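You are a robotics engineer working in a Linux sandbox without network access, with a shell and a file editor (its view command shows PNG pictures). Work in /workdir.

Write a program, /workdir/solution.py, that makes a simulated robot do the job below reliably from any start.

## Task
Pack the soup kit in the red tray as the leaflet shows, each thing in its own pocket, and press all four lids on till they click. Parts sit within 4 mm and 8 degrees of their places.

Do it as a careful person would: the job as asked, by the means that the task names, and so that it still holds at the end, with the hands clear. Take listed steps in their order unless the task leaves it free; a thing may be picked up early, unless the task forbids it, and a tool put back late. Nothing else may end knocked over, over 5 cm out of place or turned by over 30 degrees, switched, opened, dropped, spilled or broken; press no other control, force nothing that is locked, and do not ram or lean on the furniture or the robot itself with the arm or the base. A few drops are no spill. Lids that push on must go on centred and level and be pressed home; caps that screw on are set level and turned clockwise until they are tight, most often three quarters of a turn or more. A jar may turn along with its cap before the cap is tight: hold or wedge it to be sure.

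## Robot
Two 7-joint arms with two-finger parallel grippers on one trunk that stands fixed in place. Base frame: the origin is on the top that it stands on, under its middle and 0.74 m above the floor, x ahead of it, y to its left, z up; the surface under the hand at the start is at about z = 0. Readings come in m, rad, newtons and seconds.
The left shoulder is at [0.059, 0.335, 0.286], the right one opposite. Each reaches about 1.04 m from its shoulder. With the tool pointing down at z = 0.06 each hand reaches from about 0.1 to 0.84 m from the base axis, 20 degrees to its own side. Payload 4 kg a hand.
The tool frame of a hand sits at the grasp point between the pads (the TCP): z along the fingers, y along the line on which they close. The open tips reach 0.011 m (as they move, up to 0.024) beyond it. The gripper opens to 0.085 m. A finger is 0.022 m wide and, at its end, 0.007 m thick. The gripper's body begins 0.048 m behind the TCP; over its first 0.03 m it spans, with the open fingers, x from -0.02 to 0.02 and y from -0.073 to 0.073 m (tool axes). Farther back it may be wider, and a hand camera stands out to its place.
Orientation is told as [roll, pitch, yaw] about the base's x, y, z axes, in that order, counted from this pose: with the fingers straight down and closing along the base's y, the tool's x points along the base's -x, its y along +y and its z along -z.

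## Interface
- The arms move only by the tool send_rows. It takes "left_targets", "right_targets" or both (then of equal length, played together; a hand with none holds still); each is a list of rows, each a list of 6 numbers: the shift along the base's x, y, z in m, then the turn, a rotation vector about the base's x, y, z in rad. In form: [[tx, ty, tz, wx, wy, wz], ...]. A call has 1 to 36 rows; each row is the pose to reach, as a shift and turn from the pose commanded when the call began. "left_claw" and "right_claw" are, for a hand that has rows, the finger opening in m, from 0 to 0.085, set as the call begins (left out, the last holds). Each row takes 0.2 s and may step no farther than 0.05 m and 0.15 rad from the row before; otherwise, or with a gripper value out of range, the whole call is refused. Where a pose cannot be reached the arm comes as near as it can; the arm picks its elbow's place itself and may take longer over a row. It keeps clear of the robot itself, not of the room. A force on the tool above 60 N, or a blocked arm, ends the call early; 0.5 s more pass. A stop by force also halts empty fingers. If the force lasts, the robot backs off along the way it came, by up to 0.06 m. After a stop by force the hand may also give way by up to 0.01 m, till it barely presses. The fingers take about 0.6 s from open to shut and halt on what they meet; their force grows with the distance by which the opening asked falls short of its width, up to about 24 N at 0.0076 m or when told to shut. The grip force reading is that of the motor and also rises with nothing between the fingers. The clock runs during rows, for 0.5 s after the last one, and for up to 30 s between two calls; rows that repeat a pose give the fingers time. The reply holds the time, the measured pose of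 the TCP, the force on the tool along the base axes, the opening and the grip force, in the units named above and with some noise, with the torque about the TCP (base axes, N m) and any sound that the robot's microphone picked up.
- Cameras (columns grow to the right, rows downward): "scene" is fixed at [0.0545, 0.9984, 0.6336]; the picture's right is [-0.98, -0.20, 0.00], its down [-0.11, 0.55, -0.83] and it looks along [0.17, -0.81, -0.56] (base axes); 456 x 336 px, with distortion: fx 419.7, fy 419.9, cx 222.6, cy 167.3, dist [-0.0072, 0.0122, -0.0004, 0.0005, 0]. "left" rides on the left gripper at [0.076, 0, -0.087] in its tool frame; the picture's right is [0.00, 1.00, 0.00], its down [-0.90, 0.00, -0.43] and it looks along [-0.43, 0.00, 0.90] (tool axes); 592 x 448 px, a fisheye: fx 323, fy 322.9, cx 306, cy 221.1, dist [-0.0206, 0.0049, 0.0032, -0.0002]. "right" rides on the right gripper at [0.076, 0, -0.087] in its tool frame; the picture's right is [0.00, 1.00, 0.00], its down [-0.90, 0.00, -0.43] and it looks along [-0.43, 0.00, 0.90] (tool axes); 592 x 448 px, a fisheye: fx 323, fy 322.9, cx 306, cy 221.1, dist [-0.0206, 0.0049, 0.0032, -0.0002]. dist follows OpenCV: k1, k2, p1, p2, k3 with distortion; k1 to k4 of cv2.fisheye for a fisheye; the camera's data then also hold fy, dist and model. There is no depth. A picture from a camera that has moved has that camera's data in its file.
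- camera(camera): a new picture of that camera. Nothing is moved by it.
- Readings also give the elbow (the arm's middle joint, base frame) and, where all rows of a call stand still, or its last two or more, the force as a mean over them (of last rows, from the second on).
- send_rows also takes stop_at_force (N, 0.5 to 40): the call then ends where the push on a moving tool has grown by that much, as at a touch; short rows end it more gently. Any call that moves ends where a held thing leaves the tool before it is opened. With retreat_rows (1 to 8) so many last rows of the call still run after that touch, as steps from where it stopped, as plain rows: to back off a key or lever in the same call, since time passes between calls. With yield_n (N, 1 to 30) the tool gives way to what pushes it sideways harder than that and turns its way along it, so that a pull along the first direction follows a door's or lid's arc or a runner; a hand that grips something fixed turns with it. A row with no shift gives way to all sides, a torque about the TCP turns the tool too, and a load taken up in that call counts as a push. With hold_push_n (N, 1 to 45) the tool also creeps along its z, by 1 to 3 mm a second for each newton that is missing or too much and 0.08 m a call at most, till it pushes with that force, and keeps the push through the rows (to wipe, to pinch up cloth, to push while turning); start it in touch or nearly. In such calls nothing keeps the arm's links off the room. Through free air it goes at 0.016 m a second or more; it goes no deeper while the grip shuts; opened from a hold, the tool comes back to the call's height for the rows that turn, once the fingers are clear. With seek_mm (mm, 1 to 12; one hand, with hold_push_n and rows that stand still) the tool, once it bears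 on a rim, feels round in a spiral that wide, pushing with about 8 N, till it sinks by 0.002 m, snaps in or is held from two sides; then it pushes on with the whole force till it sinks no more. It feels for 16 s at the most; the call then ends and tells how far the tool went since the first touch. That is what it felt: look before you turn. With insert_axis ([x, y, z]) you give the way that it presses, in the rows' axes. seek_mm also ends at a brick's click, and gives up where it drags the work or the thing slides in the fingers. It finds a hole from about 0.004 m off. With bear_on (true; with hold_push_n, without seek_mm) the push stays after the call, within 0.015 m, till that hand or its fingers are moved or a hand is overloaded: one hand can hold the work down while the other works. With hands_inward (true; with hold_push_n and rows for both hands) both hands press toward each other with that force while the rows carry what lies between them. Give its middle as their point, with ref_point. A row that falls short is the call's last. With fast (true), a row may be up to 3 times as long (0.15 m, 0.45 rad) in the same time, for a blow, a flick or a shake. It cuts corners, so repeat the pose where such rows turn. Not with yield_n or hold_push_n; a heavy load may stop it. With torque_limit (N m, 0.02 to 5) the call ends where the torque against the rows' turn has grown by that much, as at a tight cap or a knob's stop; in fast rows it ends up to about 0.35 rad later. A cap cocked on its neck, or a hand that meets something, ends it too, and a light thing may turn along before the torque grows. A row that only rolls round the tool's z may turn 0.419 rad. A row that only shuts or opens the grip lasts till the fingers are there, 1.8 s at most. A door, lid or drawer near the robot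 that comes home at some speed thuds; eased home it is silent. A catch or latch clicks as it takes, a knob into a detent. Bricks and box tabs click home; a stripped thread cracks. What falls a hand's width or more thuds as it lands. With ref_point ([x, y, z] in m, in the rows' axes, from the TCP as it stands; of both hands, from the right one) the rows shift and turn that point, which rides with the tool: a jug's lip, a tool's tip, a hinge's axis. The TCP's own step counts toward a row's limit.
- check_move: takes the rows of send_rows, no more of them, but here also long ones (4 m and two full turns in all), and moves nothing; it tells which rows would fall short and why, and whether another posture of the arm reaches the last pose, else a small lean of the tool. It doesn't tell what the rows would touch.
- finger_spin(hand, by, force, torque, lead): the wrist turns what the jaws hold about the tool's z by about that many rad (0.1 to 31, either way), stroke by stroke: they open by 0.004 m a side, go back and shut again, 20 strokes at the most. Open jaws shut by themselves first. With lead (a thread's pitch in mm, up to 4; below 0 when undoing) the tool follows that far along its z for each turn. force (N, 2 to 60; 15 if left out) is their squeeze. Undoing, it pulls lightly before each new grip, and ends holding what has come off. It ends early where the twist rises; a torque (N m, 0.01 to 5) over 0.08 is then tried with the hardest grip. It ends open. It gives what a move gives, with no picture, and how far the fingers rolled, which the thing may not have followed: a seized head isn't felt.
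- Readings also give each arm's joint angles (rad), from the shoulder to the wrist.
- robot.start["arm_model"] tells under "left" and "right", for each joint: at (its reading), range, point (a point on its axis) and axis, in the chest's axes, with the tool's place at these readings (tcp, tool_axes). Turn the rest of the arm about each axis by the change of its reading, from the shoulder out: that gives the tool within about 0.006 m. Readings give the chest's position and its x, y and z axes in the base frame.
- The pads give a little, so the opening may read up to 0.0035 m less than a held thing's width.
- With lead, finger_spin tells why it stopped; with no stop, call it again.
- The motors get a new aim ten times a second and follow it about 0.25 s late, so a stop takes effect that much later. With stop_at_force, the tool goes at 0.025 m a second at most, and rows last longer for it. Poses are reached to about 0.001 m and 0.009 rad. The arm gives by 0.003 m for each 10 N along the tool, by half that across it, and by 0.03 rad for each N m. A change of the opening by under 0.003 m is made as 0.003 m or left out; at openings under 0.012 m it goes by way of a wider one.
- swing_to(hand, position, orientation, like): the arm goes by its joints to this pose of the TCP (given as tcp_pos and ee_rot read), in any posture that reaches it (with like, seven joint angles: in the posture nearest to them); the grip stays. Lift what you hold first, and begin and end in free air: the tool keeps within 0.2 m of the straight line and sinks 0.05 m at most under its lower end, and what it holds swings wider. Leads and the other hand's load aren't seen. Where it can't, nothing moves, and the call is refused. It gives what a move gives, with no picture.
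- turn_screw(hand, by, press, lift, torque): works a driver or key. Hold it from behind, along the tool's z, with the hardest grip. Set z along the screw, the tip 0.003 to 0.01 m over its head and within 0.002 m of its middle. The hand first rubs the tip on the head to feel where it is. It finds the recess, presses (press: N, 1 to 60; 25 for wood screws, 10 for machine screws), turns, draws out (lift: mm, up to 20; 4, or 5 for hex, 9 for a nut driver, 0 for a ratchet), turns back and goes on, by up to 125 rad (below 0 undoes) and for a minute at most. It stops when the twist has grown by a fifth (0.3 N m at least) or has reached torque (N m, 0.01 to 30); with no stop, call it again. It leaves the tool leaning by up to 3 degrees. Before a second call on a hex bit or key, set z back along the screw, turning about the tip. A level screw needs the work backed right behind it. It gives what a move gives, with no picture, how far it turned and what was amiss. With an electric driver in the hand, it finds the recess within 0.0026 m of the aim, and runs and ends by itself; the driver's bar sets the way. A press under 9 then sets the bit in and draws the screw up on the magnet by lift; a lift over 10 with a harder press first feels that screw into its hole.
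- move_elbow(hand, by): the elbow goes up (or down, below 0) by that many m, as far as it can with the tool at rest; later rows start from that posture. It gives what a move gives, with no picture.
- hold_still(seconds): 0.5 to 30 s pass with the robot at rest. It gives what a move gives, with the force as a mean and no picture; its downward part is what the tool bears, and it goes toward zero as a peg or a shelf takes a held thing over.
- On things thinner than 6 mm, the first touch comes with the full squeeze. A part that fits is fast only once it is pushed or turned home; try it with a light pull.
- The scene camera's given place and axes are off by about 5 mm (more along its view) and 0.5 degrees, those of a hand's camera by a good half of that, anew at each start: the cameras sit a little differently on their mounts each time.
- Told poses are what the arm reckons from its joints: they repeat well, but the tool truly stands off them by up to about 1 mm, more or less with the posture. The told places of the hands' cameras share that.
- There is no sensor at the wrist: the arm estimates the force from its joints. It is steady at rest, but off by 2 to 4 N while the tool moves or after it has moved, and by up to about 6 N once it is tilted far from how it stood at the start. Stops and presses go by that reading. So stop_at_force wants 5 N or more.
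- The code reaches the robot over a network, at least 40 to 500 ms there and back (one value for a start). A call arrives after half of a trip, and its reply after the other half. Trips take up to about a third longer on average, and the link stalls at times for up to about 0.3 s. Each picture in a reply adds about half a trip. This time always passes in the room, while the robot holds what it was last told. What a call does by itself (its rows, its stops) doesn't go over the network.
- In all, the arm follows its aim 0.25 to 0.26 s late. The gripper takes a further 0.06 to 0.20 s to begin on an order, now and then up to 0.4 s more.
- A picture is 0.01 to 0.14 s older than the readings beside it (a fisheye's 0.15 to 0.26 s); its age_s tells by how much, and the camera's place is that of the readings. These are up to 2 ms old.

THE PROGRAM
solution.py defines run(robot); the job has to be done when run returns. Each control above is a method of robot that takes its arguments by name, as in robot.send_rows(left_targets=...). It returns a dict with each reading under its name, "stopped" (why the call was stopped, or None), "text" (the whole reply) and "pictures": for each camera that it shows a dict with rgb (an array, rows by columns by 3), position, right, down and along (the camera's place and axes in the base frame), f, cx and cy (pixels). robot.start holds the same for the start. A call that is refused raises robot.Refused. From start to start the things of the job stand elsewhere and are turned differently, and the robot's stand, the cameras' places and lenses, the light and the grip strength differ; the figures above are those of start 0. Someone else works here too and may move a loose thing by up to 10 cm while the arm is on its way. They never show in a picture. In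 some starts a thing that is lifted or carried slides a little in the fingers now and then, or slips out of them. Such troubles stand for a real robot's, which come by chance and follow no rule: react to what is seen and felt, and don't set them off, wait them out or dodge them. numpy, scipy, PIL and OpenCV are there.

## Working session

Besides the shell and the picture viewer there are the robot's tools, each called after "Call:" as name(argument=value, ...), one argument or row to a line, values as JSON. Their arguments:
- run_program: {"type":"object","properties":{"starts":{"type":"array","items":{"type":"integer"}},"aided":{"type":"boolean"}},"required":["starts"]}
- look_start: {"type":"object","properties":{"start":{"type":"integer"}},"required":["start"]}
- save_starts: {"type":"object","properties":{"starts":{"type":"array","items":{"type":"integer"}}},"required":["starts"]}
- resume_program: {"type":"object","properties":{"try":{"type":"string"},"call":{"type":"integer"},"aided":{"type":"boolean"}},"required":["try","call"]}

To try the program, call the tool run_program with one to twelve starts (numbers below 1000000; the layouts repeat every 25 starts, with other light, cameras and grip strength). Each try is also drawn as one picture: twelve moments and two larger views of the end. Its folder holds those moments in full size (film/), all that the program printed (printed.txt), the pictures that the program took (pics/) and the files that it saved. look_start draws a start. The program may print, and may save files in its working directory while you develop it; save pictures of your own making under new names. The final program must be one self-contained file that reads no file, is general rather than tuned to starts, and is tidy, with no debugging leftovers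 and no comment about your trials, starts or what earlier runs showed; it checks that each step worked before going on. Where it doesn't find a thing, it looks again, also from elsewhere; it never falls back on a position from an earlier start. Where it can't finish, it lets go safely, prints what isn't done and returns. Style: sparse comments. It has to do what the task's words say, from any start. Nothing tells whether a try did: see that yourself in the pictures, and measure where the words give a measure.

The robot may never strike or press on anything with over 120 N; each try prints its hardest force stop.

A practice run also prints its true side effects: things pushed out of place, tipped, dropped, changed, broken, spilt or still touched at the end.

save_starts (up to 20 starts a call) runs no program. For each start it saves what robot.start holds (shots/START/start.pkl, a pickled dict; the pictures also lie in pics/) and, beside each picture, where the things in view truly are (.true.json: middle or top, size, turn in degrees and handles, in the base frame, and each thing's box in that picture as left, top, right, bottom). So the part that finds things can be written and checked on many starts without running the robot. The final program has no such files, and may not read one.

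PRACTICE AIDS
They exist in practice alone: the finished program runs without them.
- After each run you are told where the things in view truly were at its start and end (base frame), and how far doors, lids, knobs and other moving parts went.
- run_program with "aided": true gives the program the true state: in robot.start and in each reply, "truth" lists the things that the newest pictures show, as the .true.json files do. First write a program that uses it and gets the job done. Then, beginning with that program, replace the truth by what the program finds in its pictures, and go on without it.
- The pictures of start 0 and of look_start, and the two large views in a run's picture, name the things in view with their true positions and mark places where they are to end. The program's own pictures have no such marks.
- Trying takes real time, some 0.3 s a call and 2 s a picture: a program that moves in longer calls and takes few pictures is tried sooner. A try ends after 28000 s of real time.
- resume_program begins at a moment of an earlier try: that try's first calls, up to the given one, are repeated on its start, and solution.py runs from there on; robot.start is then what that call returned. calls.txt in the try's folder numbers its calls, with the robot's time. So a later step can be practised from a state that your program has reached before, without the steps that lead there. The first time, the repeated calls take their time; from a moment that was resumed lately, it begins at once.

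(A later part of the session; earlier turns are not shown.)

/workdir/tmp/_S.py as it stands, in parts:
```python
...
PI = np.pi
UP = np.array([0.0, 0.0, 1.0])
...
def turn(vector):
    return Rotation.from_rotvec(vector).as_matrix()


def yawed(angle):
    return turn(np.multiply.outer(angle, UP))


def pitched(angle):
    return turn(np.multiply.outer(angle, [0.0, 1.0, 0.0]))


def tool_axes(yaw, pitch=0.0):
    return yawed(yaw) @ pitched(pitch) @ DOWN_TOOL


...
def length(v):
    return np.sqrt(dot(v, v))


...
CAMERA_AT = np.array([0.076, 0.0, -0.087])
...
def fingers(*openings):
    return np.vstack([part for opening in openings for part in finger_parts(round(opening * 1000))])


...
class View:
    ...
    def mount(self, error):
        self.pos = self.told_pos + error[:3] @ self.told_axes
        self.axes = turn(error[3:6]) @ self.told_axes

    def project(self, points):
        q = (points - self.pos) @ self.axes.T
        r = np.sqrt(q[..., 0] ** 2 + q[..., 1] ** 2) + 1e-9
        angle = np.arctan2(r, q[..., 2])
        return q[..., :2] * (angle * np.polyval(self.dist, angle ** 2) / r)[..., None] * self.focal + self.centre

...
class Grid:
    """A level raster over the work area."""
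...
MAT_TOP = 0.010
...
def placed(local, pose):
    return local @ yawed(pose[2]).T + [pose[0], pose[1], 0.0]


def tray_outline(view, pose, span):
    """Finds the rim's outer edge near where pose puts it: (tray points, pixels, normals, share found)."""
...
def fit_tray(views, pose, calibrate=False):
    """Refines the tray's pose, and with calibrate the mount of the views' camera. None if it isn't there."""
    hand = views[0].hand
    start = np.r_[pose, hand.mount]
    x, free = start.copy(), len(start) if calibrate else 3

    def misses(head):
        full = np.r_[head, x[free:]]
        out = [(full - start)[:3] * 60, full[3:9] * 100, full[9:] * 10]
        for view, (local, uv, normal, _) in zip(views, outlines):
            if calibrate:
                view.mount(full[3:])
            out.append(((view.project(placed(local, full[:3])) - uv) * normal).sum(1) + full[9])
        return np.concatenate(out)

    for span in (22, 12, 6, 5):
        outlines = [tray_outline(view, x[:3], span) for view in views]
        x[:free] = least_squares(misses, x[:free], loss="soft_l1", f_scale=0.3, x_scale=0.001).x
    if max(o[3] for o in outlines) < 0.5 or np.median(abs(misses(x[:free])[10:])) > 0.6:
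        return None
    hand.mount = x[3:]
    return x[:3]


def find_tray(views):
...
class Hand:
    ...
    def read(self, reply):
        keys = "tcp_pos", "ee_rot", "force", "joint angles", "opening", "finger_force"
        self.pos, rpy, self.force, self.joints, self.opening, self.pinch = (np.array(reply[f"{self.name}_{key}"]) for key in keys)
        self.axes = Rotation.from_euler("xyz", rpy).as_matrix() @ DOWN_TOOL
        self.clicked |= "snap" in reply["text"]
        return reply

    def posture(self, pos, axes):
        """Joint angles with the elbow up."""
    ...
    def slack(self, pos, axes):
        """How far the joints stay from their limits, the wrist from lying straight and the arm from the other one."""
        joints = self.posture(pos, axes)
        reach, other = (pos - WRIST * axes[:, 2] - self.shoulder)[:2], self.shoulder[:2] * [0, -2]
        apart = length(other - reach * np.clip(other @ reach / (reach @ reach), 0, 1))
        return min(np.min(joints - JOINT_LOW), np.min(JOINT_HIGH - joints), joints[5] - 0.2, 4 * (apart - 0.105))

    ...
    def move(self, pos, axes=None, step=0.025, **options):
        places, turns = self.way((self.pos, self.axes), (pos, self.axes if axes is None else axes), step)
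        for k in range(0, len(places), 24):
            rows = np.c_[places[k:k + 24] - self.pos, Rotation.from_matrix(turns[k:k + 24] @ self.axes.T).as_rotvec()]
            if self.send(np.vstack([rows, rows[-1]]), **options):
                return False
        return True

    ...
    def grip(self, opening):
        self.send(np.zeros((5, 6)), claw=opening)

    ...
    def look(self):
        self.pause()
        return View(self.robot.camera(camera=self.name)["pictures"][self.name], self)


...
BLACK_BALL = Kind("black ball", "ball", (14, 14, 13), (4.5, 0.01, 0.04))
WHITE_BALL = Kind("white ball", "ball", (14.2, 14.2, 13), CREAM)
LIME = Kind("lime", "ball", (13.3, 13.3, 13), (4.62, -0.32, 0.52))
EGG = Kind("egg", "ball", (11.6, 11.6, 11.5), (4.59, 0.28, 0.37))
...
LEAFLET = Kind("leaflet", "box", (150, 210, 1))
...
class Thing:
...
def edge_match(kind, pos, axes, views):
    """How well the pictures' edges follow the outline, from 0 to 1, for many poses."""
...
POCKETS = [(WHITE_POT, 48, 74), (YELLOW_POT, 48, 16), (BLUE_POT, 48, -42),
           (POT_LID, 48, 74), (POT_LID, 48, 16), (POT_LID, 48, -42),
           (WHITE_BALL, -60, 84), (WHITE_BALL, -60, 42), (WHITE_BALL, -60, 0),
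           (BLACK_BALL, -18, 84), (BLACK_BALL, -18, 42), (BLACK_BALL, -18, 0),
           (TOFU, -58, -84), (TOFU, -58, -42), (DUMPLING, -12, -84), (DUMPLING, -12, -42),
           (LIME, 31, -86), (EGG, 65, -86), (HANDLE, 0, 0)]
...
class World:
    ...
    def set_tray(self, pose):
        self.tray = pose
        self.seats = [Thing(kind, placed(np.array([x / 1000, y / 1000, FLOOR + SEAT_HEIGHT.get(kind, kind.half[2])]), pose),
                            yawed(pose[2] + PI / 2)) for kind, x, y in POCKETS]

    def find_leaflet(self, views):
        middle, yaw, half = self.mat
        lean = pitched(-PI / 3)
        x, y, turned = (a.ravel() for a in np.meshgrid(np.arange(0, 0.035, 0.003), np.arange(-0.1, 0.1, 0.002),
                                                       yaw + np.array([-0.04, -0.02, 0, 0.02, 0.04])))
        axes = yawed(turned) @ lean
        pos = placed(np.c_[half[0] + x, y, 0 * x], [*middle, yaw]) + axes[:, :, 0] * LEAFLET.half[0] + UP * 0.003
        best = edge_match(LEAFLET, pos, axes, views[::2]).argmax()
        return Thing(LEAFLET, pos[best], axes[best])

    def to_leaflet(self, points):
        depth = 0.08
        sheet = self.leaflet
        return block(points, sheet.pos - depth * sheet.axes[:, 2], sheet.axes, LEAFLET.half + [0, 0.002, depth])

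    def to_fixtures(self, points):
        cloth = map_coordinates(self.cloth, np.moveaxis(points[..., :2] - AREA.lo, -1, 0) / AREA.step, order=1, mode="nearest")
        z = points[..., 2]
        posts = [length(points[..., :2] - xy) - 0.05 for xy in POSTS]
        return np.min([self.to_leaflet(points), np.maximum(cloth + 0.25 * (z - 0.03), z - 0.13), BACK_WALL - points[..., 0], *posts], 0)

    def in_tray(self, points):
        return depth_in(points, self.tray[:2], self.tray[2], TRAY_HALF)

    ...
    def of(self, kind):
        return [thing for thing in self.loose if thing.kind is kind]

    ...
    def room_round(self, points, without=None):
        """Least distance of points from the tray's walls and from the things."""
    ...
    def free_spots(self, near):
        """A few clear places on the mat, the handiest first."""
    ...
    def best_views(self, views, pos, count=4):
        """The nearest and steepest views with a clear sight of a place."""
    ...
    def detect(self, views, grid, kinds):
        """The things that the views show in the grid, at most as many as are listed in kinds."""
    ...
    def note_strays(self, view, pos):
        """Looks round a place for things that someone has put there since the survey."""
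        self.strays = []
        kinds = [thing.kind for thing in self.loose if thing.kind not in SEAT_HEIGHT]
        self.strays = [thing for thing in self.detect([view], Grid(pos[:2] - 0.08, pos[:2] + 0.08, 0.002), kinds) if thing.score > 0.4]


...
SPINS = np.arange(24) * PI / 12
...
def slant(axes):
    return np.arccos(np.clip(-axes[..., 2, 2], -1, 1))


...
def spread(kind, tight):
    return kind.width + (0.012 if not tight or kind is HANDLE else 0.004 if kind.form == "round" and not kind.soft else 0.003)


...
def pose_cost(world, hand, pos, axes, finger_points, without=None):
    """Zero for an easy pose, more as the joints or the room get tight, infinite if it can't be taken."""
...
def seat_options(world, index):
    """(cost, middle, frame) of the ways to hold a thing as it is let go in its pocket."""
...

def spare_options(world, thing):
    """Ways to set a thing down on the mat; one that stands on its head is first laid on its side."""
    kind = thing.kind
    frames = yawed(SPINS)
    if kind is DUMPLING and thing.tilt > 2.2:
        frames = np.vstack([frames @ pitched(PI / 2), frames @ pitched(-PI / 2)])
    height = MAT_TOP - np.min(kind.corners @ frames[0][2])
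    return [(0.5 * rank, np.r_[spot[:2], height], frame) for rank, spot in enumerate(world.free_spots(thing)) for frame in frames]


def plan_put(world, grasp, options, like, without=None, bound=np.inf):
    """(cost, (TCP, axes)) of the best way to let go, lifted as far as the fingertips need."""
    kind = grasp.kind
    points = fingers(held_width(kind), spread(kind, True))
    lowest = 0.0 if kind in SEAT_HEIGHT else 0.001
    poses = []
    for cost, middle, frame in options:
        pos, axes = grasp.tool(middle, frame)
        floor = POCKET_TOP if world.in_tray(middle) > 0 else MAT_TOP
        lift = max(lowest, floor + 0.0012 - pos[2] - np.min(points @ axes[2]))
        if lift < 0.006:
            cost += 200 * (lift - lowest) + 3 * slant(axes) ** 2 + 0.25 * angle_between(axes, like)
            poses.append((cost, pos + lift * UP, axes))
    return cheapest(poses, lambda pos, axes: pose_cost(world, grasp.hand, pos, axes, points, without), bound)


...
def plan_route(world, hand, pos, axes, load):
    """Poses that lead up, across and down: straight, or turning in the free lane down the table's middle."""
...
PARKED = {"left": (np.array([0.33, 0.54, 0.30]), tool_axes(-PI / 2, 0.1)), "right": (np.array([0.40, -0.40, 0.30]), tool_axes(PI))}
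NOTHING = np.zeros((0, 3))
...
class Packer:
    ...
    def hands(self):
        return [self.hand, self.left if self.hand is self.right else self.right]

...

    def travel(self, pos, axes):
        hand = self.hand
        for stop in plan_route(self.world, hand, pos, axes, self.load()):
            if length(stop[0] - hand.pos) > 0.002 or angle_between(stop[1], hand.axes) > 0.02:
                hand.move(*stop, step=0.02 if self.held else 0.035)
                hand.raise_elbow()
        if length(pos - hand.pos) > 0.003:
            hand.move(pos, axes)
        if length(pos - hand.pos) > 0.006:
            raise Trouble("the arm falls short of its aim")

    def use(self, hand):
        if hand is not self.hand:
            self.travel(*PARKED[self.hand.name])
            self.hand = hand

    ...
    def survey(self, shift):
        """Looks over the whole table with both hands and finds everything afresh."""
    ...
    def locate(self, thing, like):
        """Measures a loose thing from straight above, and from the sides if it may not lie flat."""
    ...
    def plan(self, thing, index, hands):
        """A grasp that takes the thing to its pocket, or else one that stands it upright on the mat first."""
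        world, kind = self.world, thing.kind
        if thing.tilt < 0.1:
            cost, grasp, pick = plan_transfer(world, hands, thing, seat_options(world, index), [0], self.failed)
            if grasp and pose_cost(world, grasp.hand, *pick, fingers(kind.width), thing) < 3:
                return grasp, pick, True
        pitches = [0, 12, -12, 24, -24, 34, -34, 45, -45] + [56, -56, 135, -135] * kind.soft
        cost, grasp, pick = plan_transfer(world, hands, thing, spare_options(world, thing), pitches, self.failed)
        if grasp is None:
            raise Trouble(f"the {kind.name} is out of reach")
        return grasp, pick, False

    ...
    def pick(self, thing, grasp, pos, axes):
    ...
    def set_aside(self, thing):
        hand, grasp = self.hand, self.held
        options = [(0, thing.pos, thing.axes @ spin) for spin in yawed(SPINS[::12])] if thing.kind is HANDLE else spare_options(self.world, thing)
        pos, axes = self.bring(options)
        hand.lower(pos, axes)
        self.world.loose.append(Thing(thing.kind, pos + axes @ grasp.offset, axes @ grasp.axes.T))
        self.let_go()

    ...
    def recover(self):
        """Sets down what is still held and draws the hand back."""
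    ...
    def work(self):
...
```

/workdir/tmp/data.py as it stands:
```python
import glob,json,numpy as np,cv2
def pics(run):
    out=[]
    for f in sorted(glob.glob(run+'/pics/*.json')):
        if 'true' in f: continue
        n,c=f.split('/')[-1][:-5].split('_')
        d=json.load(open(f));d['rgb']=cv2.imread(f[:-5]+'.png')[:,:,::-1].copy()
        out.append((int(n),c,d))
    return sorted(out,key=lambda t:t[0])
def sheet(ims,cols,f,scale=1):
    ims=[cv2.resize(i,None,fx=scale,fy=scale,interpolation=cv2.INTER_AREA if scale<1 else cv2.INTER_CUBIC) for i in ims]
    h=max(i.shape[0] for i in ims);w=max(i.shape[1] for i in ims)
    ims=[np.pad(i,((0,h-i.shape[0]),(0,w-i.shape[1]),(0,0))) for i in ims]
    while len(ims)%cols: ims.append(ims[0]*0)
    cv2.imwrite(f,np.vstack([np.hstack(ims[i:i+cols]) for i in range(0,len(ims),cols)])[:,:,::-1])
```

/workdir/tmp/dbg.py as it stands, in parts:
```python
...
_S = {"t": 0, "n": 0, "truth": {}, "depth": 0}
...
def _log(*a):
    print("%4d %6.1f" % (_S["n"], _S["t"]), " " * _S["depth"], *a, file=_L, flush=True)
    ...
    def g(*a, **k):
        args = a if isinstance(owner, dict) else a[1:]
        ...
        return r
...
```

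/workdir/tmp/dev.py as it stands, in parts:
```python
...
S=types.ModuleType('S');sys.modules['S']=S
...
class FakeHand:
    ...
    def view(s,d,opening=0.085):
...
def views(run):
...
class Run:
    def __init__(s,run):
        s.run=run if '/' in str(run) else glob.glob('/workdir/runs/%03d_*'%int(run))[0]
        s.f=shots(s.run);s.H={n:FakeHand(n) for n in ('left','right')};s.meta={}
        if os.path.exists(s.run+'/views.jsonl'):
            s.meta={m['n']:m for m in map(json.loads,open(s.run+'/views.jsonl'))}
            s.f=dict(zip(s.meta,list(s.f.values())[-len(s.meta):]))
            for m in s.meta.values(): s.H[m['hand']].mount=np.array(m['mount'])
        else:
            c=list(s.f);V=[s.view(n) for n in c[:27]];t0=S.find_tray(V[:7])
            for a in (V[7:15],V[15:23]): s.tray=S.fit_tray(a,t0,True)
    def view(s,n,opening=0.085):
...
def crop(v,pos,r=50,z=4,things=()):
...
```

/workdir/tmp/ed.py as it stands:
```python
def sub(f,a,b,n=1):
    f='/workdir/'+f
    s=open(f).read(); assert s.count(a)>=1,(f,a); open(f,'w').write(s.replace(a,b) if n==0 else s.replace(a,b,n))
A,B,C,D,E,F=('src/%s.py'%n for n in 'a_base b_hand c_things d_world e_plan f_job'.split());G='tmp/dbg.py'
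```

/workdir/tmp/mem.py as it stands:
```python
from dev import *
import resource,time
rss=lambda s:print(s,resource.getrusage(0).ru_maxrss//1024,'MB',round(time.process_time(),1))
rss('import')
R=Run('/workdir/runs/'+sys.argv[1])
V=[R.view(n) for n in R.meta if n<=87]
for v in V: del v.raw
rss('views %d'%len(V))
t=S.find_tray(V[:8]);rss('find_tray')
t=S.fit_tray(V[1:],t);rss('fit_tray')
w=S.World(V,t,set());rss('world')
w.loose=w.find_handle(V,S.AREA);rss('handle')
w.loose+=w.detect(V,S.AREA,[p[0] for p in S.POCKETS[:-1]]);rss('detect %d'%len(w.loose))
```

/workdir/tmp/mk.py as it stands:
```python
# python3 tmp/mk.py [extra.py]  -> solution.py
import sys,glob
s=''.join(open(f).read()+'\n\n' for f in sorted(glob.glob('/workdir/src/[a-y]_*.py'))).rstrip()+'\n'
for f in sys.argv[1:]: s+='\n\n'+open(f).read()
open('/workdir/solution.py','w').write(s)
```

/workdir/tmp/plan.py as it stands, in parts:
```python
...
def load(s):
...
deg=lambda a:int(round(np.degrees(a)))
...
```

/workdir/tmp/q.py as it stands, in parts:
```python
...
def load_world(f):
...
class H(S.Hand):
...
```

```bash
cd /workdir/tmp && python3 - <<'E'
from ed import *
sub('tmp/dev.py',"            for m in s.meta.values(): s.H[m['hand']].mount=np.array(m['mount'])\n","""            for m in s.meta.values(): s.H[m['hand']].mount=np.array(m['mount'])
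            if not s.H['right'].mount.any():
                V=[s.view(n) for n in list(s.meta)[:16]];S.fit_tray(V[8:16],S.find_tray(V[:8]),True)
""")
sub(D,"        best = edge_match(LEAFLET, pos, axes, views[::2]).argmax()\n","        best = np.concatenate([edge_match(LEAFLET, pos[k:k + 300], axes[k:k + 300], views[::2]) for k in range(0, len(pos), 300)]).argmax()\n")
E
python3 mem.py 046_start114; cd ..; grep -n "found" runs/046_start108/log.txt | cut -c1-420 | head -4; awk '$1>=395 && $1<=425' runs/046_start108/log.txt | cut -c1-200; echo;  awk '$1>=595 && $1<=626' runs/046_start110/log.txt | cut -c1-200
```

```text
import 98 MB 0.6
views 28 273 MB 2.7
find_tray 293 MB 2.9
fit_tray 293 MB 3.1
world 329 MB 9.1
handle 369 MB 11.4
detect 19 369 MB 51.7
5:  87  184.1     found 19 of 19 trli(418,-181,31)0.62 eg(459,353,21)0.81 whpo(219,101,23)0.80 li(348,299,23)0.78 yepo(201,-8,23)0.76 blba(270,235,23)0.74 blba(229,382,23)0.72 blba(228,306,23)0.71 to(410,331,22)0.70 du(471,230,24)0.68 to(389,231,22)0.68 blpo(144,166,13)0.57 du(535,305,14)t89 0.46 whba(309,379,23)0.84 whba(136,358,13)0.65 whba(129,259,13)0.64 poli(98,-70,4)0.61 poli(183,-99,9)t16 0.56 poli(183,-272,11
247: 498 1069.6     found 13 of 13 trli(418,-181,31)0.62 eg(459,353,21)0.82 li(348,299,23)0.78 blba(270,235,23)0.74 blba(228,306,23)0.72 to(410,331,22)0.71 blba(228,382,23)0.71 to(389,231,22)0.68 du(470,230,24)0.64 du(536,304,14)t89 0.45 whba(239,169,23)0.84 whba(309,379,23)0.83 whba(136,358,13)0.67
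553: 961 2019.7     found 4 of 4 trli(418,-182,31)0.63 eg(459,354,21)0.81 li(348,299,23)0.78 du(535,304,14)t89 0.43
560:1027 2179.2     found 4 of 4 trli(418,-181,31)0.62 eg(459,353,21)0.81 li(348,299,23)0.77 du(536,304,14)t89 0.43
 395  851.7    lower True to [246.9 166.   41.6] at [246.9 165.8  42.2] ax(yaw 150 slant 24) F [ 0.2 -0.9  2.2] open 27.3/6.5N 
 395  851.7    let_go
 396  853.7     grip 31.4 -> at [246.9 165.8  42.1] ax(yaw 150 slant 24) F [ 0.  -1.   2.1] open 31.5/0.0N 
 397  856.9  transfer 6
 397  856.9   plan [<right off [-6.  0. 19.] pitch 0>, [[245.2 167.   43. ], ax(yaw 150 slant 0)], True] 
 397  856.9   use right
 398  860.8   grip 40.4 -> at [246.8 165.4  88.1] ax(yaw 150 slant 24) F [ 0.1  0.4 -2.9] open 40.5/0.1N 
 402  865.2   locate <white ball [240.1 169.5  23. ] tilt 0 yaw 0 s0.84> 
 402  865.2   plan [<right off [-6.  0. 19.] pitch 0>, [[245.3 166.5  42. ], ax(yaw 150 slant 0)], True] 
 402  865.2   pick <white ball [240.1 169.5  23. ] tilt 0 yaw 0 s0.84> <right off [-6.  0. 19.] pitch 0> [245.3 166.5  42. ] ax(yaw 150 slant 0)
 403  869.1    grip 40.4 -> at [174.5 208.1 107.2] ax(yaw 150 slant 0) F [ 0.1  1.5 -0.3] open 40.5/0.0N 
 411  880.0    settle err [-0.5 -0.1  0.9] 
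 413  881.0    fit in pick <white ball [240.1 169.2  23. ] tilt 0 yaw 0 s0.81> moved [ 0.  -0.4  0. ] colour 0.02 
 413  881.0      strays <egg [319.1 149.6  54.1] tilt 0 yaw 0 s0.62> <dumpling [320.  115.3  27. ] tilt 0 yaw 0 s0.35>
 414  889.2    lower True to [245.3 166.5  42. ] at [245.3 166.1  41.5] ax(yaw 150 slant 0) F [-0.2 -0.1 -1.3] open 40.5/0.0N 
 414  889.2    settle err [-0.  -0.4 -0.5] 
 415  891.3    grip 30.4 -> at [245.3 166.1  41.6] ax(yaw 150 slant 0) F [-0.2 -0.4 -1.6] open 30.3/0.0N 
 416  893.2    grip 28.1 -> at [245.3 166.1  41.6] ax(yaw 150 slant 0) F [-0.3 -0.1 -1.5] open 27.6/0.3N 
 419  897.6    grip 25.0 -> at [245.3 166.2  41.7] ax(yaw 150 slant 0) F [-0.2 -0.2 -1.2] open 27.3/8.5N 
 422  902.1   put_in 6
 422  902.1  PRINT Trouble: there is no room for the white ball
 422  902.1  recover
 422  902.1   set_aside <white ball [240.1 169.5  23. ] tilt 0 yaw 0 s0.84>

 595 1211.6    settle err [0.3 0.2 0.2] 
 597 1212.6    fit in pick <black ball [239.5 290.8  23. ] tilt 0 yaw 0 s0.72> moved [0.1 0.2 0. ] colour 0.01 
 598 1218.5    lower True to [237.3 288.4  42. ] at [237.2 287.9  42.4] ax(yaw -135 slant 0) F [-0.2  0.5 -0.7] open 40.0/0.1N 
 598 1218.5    settle err [-0.1 -0.5  0.4] 
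 599 1220.8    grip 30.0 -> at [237.3 287.9  42.5] ax(yaw -135 slant 0) F [-0.2  0.6 -0.6] open 30.0/0.0N 
 600 1222.6    grip 27.8 -> at [237.3 287.9  42.5] ax(yaw -135 slant 0) F [-0.2  0.6 -0.8] open 26.7/0.0N 
 603 1226.5    grip 24.1 -> at [237.3 287.9  42.6] ax(yaw -135 slant 0) F [-0.2  0.5 -0.7] open 26.5/6.0N 
 606 1230.9   put_in 9
 609 1235.4    fit in check_hold <black ball [410.3 153.3  93.1] tilt 0 yaw -60 s0.65> moved [ 0.   0.  -0.4] colour 0.05 
 609 1235.4    track_tray 384.2 172.8 0.25 
 613 1242.0     settle err [-0.1  0.4 -0.3] 
 613 1242.0    bring [[367.5 253.8  46.6], ax(yaw -60 slant 0)] 
 614 1246.8    lower True to [367.5 253.8  56.6] at [367.5 254.2  56.6] ax(yaw -60 slant 0) F [ 0.6 -1.2  0.6] open 26.5/6.6N 
 614 1246.8    settle err [-0.   0.4  0. ] 
 615 1249.2    lower True to [367.5 253.8  46.6] at [367.3 253.1  47. ] ax(yaw -60 slant 0) F [ 0.3 -0.7 -0.1] open 26.5/6.2N 
 615 1249.2    let_go
 616 1251.2     grip 31.0 -> at [367.4 253.2  47.3] ax(yaw -60 slant 0) F [ 0.4 -0.7  0.1] open 31.6/0.1N 
 617 1253.9    inspect 9
 624 1263.1  PRINT Trouble: the tray has moved
 624 1263.1  recover
 625 1265.5  survey [-12.1  17.6   0. ]
```

```bash
cd /workdir/tmp && cat > t4.py <<'E'
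from q import *
R=Run('/workdir/runs/046_start108')
w=load_world('/workdir/runs/046_start108/world87.pkl')
d=min(w.of(S.DUMPLING),key=lambda t:abs(t.pos[0]-.537))
print(d.pos,d.axes,np.degrees(d.tilt),w.leaflet.pos,w.to_leaflet(d.pos))
V=[R.view(n) for n in R.meta if n<=87]
B=w.best_views(V,d.pos,4)
ims=[crop(v,d.pos,r=70,z=2,things=[d,w.leaflet]) for v in B]
cv2.imwrite('o.png',np.hstack(ims)[:,:,::-1])
E
python3 t4.py
```

```text
[0.54 0.31 0.01] [[ 0.   -0.03  1.  ]
 [ 0.    1.    0.03]
 [-1.    0.    0.  ]] 89.99999999999999 [0.6  0.06 0.13] 0.03210768896435384
```

View /workdir/tmp/o.png

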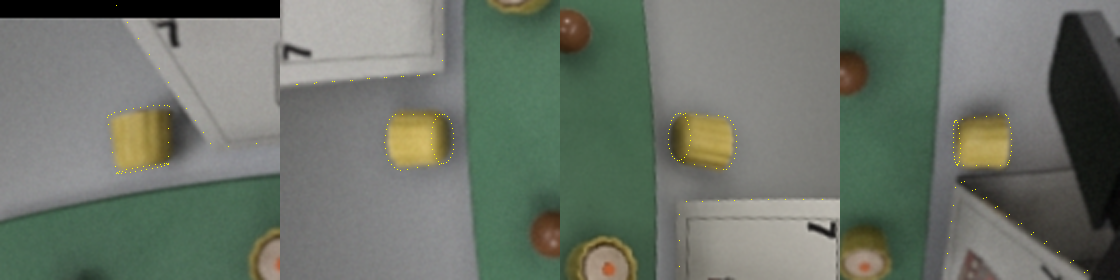

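```bash
cd /workdir/tmp && cat > t5.py <<'E'
from q import *
R=Run('/workdir/runs/046_start110')
ns=[n for n in R.meta if 610<n<=624];V=[R.view(n) for n in ns];print(ns,[v.pos for v in V])
t=np.array([.3842,.1728,np.radians(.25)])
print(S.fit_tray(V,t),[S.fit_tray([v],t) for v in V])
ims=[]
for v in V:
    im=v.raw.copy()
    for span in (22,12,6,5): print(span,round(S.tray_outline(v,t,span)[3],2),end=' ')
    l,uv,n,s=S.tray_outline(v,t,6)
    print(np.median(abs(((v.project(S.placed(l,t))-uv)*n).sum(1))))
    for u in uv: cv2.circle(im,tuple(u.round().astype(int)),1,(255,255,0),-1)
    ims.append(im)
cv2.imwrite('o.png',np.hstack(ims)[:,:,::-1])
E
python3 t5.py
```

```text
[620, 624] [array([0.37, 0.25, 0.19]), array([0.38, 0.19, 0.2 ])]
None [array([0.38, 0.17, 0.  ]), array([0.38, 0.17, 0.01])]
22 1.0 12 1.0 6 1.0 5 1.0 0.17675723567492463
22 1.0 12 0.99 6 1.0 5 1.0 1.286286286277127
```

View /workdir/tmp/o.png

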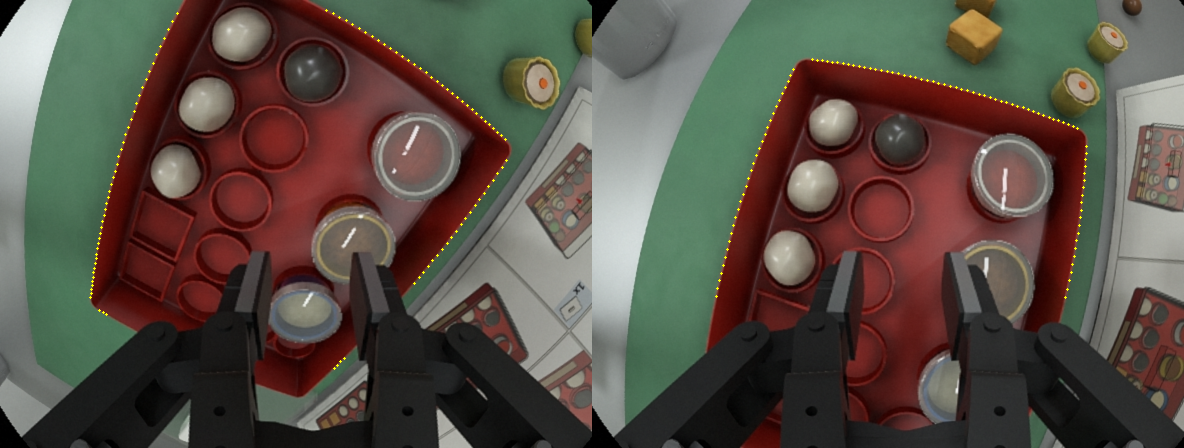

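```bash
cd /workdir/tmp && python3 - <<'E'
from ed import *
sub(A,"np.median(abs(misses(x[:free])[10:])) > 0.6","np.median(abs(misses(x[:free])[10:])) > 1.2")
sub(D,"""        self.strays = [thing for thing in self.detect([view], Grid(pos[:2] - 0.08, pos[:2] + 0.08, 0.002), kinds) if thing.score > 0.4]
""","""        found = self.detect([view], Grid(pos[:2] - 0.08, pos[:2] + 0.08, 0.002), kinds)
        self.strays = [thing for thing in found if thing.score > 0.4 and self.in_tray(thing.pos) < -0.005]
""")
s=open('/workdir/'+E).read()
a=s.index('def spare_options(');b=s.index('def plan_put(')
s=s[:a]+'''def spare_options(world, thing):
    """Ways to set a thing down on the mat: upright, or else on its side if that is as far as one grasp can turn it."""
    kind = thing.kind
    tilts = [0, PI / 2, -PI / 2] if kind.soft and thing.tilt > 1.2 else [0]
    return [(0.5 * rank + 12 * abs(tilt), np.r_[spot[:2], MAT_TOP - np.min(kind.corners @ frame[2])], frame)
            for rank, spot in enumerate(world.free_spots(thing)) for tilt in tilts for frame in yawed(SPINS) @ pitched(tilt)]


'''+s[b:]
open('/workdir/'+E,'w').write(s)
sub(F,"[56, -56, 135, -135] * kind.soft","[56, -56, 90, -90, 112, -112, 135, -135] * kind.soft")
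sub(F,"""    def travel(self, pos, axes):
        hand = self.hand
        for stop in plan_route(self.world, hand, pos, axes, self.load()):
""","""    def travel(self, pos, axes, hand=None):
        hand = hand or self.hand
        for stop in plan_route(self.world, hand, pos, axes, self.load() if hand is self.hand else NOTHING):
""")
E
cat > t6.py <<'E'
from plan import *
P=S.Packer(Rob);W=P.world=load_world('/workdir/runs/046_start108/world961.pkl');P.packed=W.packed
th=W.of(S.DUMPLING)[0]
for k in range(3):
    t0=time.time();g,pick,direct=P.plan(th,15,P.hands());W.loose.remove(th)
    c,put=S.plan_put(W,g,S.seat_options(W,15) if direct else S.spare_options(W,th),pick[1])
    th=S.Thing(th.kind,put[0]+put[1]@g.offset,put[1]@g.axes.T);W.loose.append(th)
    print(g.hand.name,deg(S.slant(pick[1])),pick[1][:,2],direct,'%.1f'%c,deg(S.slant(put[1])),th.pos,deg(th.tilt),time.time()-t0)
# meeting poses
for ty in (0.022,0.172):
  for hn,vn in (('left','right'),('right','left')):
    h,v=H(hn),H(vn);M=np.array([0.40,ty+0.21,0.085]);W.set_tray(np.array([.382,ty,0]));W.loose=[];W.cloth[:]=1
    A=S.turn([-h.side*np.pi/4,0,0])@S.tool_axes(S.SPINS)
    print(ty,hn,np.array([S.pose_cost(W,h,M-a@[0,0,.019],a,S.fingers(.026)) for a in A]).round(1))
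    print('   j',h.posture(M-A[12]@[0,0,.019],A[12]))
    for yaw in (0,np.pi):
        a=S.turn([-v.side*np.pi/4,0,0])@S.tool_axes(yaw);p=M-a@(S.CAMERA_AT+[0,0,.115])
        vp=p+np.vstack([S.fingers(0.0),S.BODY])@a.T
        from scipy.spatial import cKDTree
        T=cKDTree(vp)
        print('   viewer',S.pose_cost(W,v,p,a,S.fingers(0.0)),v.posture(p,a),'apart',min(T.query(M-b@[0,0,.019]+np.vstack([S.fingers(.026),S.BODY])@b.T)[0].min() for b in A))
E
python3 t6.py
```

```text
left 30 [ 0.02 -0.5  -0.87] False 19.1 0 [0.37 0.24 0.03] 90 2.1797728538513184
left 37 [-0.56 -0.21 -0.8 ] False 4.4 56 [0.37 0.24 0.03] 0 2.057734489440918
left 0 [ 0.  0. -1.] True 0.2 0 [0.37 0.03 0.03] 0 0.05690622329711914
0.022 left [0.  0.  0.  0.  0.9 inf 0.  0.  0.  0.  0.  0.  0.  0.  0.  0.  0.  0.  0.  0.  0.  0.  0.  0. ]
   j [-0.38  0.67  0.    2.13 -0.94  0.95  1.19]
   viewer 0 [ 0.66  0.86  0.    1.56 -1.32  0.61 -2.7 ] apart 0.028661084939662834
   viewer inf [ 0.89  0.71  0.    1.96  1.21 -0.5  -2.21] apart 0.028661084939662834
0.022 right [inf inf inf inf inf inf inf inf inf inf inf inf inf inf inf inf inf inf inf inf inf inf inf inf]
   j [ 0.77  0.8   0.    1.76  1.53 -0.53 -2.46]
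   viewer 0 [-0.33  0.74  0.    1.88 -0.89  1.04 -2.14] apart 0.028661084939662813
   viewer 0.330375562505396 [-0.49  0.6   0.    2.35 -0.93  0.89  1.35] apart 0.02866108493966285
0.172 left [0.  0.  0.  0.  inf 0.8 0.  0.  0.  0.  0.  0.  0.  0.  0.  0.  0.  0.  0.  0.  0.  0.  0.  0. ]
   j [-0.7   0.76  0.    1.87 -0.63  1.17  1.15]
   viewer inf [ 0.85  1.05  0.    1.09 -0.99  0.59  3.03] apart 0.028661084939662792
   viewer 0.27723092823159456 [ 1.06  0.89  0.    1.5  -1.46  0.35  0.26] apart 0.028661084939662792
0.172 right [inf 0.  0.  0.  0.  0.  0.  0.  0.  0.  0.  0.  0.  0.  0.  0.  0.  0.  0.  0.  0.  0.  0.  0.4]
   j [ 0.95  0.98  0.    1.3  -1.19  0.46  0.04]
   viewer 0 [-0.61  0.83  0.    1.63 -0.65  1.27 -2.14] apart 0.028661084939662792
   viewer 0 [-0.83  0.69  0.    2.04 -0.56  1.12  1.27] apart 0.028661084939662834
```

```bash
cd /workdir/tmp && cat > t7.py <<'E'
from plan import *
import itertools
W=load_world('/workdir/runs/046_start108/world961.pkl');W.loose=[];W.cloth[:]=1
out=[]
for mx,dy,vy,sp in itertools.product((0.34,0.38,0.42),(0.16,0.2),(0,0.3,0.6),(35,45)):
  sl=[];room=[]
  for ty in (0.022,0.172):
    W.set_tray(np.array([.382,ty,0]));W.leaflet.pos[1]=ty;M=np.array([mx,ty+dy,0.085])
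    L={'right':S.yawed(vy)@S.turn([np.radians(sp),0,0]),'left':S.yawed(vy)@S.turn([np.radians(sp-90),0,0])}
    for hn,vn in (('left','right'),('right','left')):
        h,v=H(hn),H(vn)
        A=L[hn]@S.tool_axes(S.SPINS)
        sl.append(np.sort([h.slack(M-a@[0,0,.019],a) for a in A])[5])
        room.append(min(min(W.to_fixtures(p).min(),W.room_round(p)) for p in (M+(np.vstack([S.fingers(.026),S.BODY])-[0,0,.019])@a.T for a in A)))
        best=max((v.slack(M-a@(S.CAMERA_AT+[0,0,.115]),a),k) for k,a in enumerate(L[vn]@S.tool_axes(np.array([0,np.pi]))))
        a=L[vn]@S.tool_axes(best[1]*np.pi);p=M+(np.vstack([S.fingers(0.),S.BODY])-S.CAMERA_AT-[0,0,.115])@a.T
        sl.append(best[0]);room.append(min(W.to_fixtures(p).min(),W.room_round(p)))
  out.append((min(sl),mx,dy,vy,sp,np.array(sl),min(room)))
for o in sorted(out,key=lambda o:-o[0])[:10]: print(*o)
E
python3 t7.py
```

```text
0.20550160909672965 0.42 0.16 0 35 [0.4  0.21 0.3  0.65 0.6  0.33 0.36 0.69] 0.024178543582641807
0.19720985734436436 0.42 0.2 0.3 35 [0.2  0.45 0.57 0.45 0.5  0.53 0.69 0.75] 0.056228664239285006
0.19255752086090955 0.42 0.2 0 35 [0.45 0.19 0.3  0.7  0.58 0.46 0.41 0.62] 0.05156731417504824
0.1861271514208731 0.42 0.2 0.3 45 [0.19 0.53 0.61 0.44 0.45 0.49 0.63 0.7 ] 0.028717104001065488
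0.18234013852690661 0.42 0.2 0 45 [0.41 0.32 0.36 0.66 0.62 0.18 0.29 0.77] 0.028717104001065488
0.1576312923671671 0.38 0.16 0 35 [0.28 0.16 0.25 0.52 0.53 0.31 0.29 0.73] 0.024178543582641807
0.1472155129612247 0.42 0.16 0.3 45 [0.15 0.56 0.61 0.39 0.36 0.5  0.61 0.61] 0.023365916703498565
0.14391933800550571 0.42 0.16 0.3 35 [0.14 0.46 0.56 0.39 0.41 0.49 0.58 0.65] 0.02391452832791606
0.137568513114322 0.38 0.2 0 35 [0.33 0.14 0.24 0.57 0.63 0.44 0.34 0.67] 0.05729562634642925
0.09763601403763733 0.34 0.16 0 35 [0.16 0.1  0.19 0.39 0.43 0.29 0.22 0.65] 0.024178543582641807
```

```bash
cd /workdir/tmp && cat > r4.py <<'E'
def _show(self):
    holder, viewer = self.hands()
    world, grasp = self.world, self.held
    meeting = np.array([0.42, world.tray[1] + 0.2, 0.085])
    lean = {hand: yawed(0.2) @ turn([-0.175 - hand.side * PI / 4, 0, 0]) for hand in (holder, viewer)}
    poses = [(meeting - axes @ grasp.offset, axes) for axes in lean[holder] @ tool_axes(SPINS)]
    poses = sorted((pose for pose in poses if holder.slack(*pose) > 0.1), key=lambda pose: holder.posture(*pose)[6])
    pos, axes = max(((meeting - axes @ (CAMERA_AT + 0.115 * UP), axes) for axes in lean[viewer] @ tool_axes(SPINS[::12])), key=lambda pose: viewer.slack(*pose))
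    viewer.grip(0.012)
    self.travel(*poses[0])
    self.travel(pos - 0.08 * axes[:, 2], axes, viewer)
    viewer.move(pos, axes)
    for pose in poses:
        holder.move(*pose)
        viewer.look()
        _log("SHOW", _json.dumps(dict(kind=grasp.kind.name, pos=holder.pos.tolist(), axes=holder.axes.tolist(), opening=float(holder.opening), offset=grasp.offset.tolist(), gaxes=grasp.axes.tolist())))
    viewer.move(pos - 0.08 * axes[:, 2], axes)
    self.travel(*PARKED[viewer.name], viewer)
def _work(self):
    self.survey(0 * UP)
    w = self.world
    for thing in w.of(LIME) + w.of(EGG) + sorted(w.of(BLACK_BALL), key=lambda t: t.pos[2])[:2] + w.of(WHITE_BALL)[:1]:
        try:
            self.taken = thing
            grasp, pick, direct = self.plan(thing, [k for k, p in enumerate(POCKETS) if p[0] is thing.kind][0], self.hands())
            self.use(grasp.hand)
            self.hand.grip(spread(thing.kind, False))
            self.locate(thing, pick[1])
            _log("TRUE", _json.dumps(min(_S["all"], key=lambda o: length(np.array(o["centre"]) - thing.pos))))
            self.pick(thing, grasp, *pick)
            _show(self)
            self.set_aside(thing)
        except Trouble as t:
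            print("Trouble", t); self.recover()
Packer.work = _work
def _run0(robot): Packer(robot).work()
E
cd .. && python3 tmp/mk.py tmp/dbg.py tmp/r4.py
```

```text
(no output)
```

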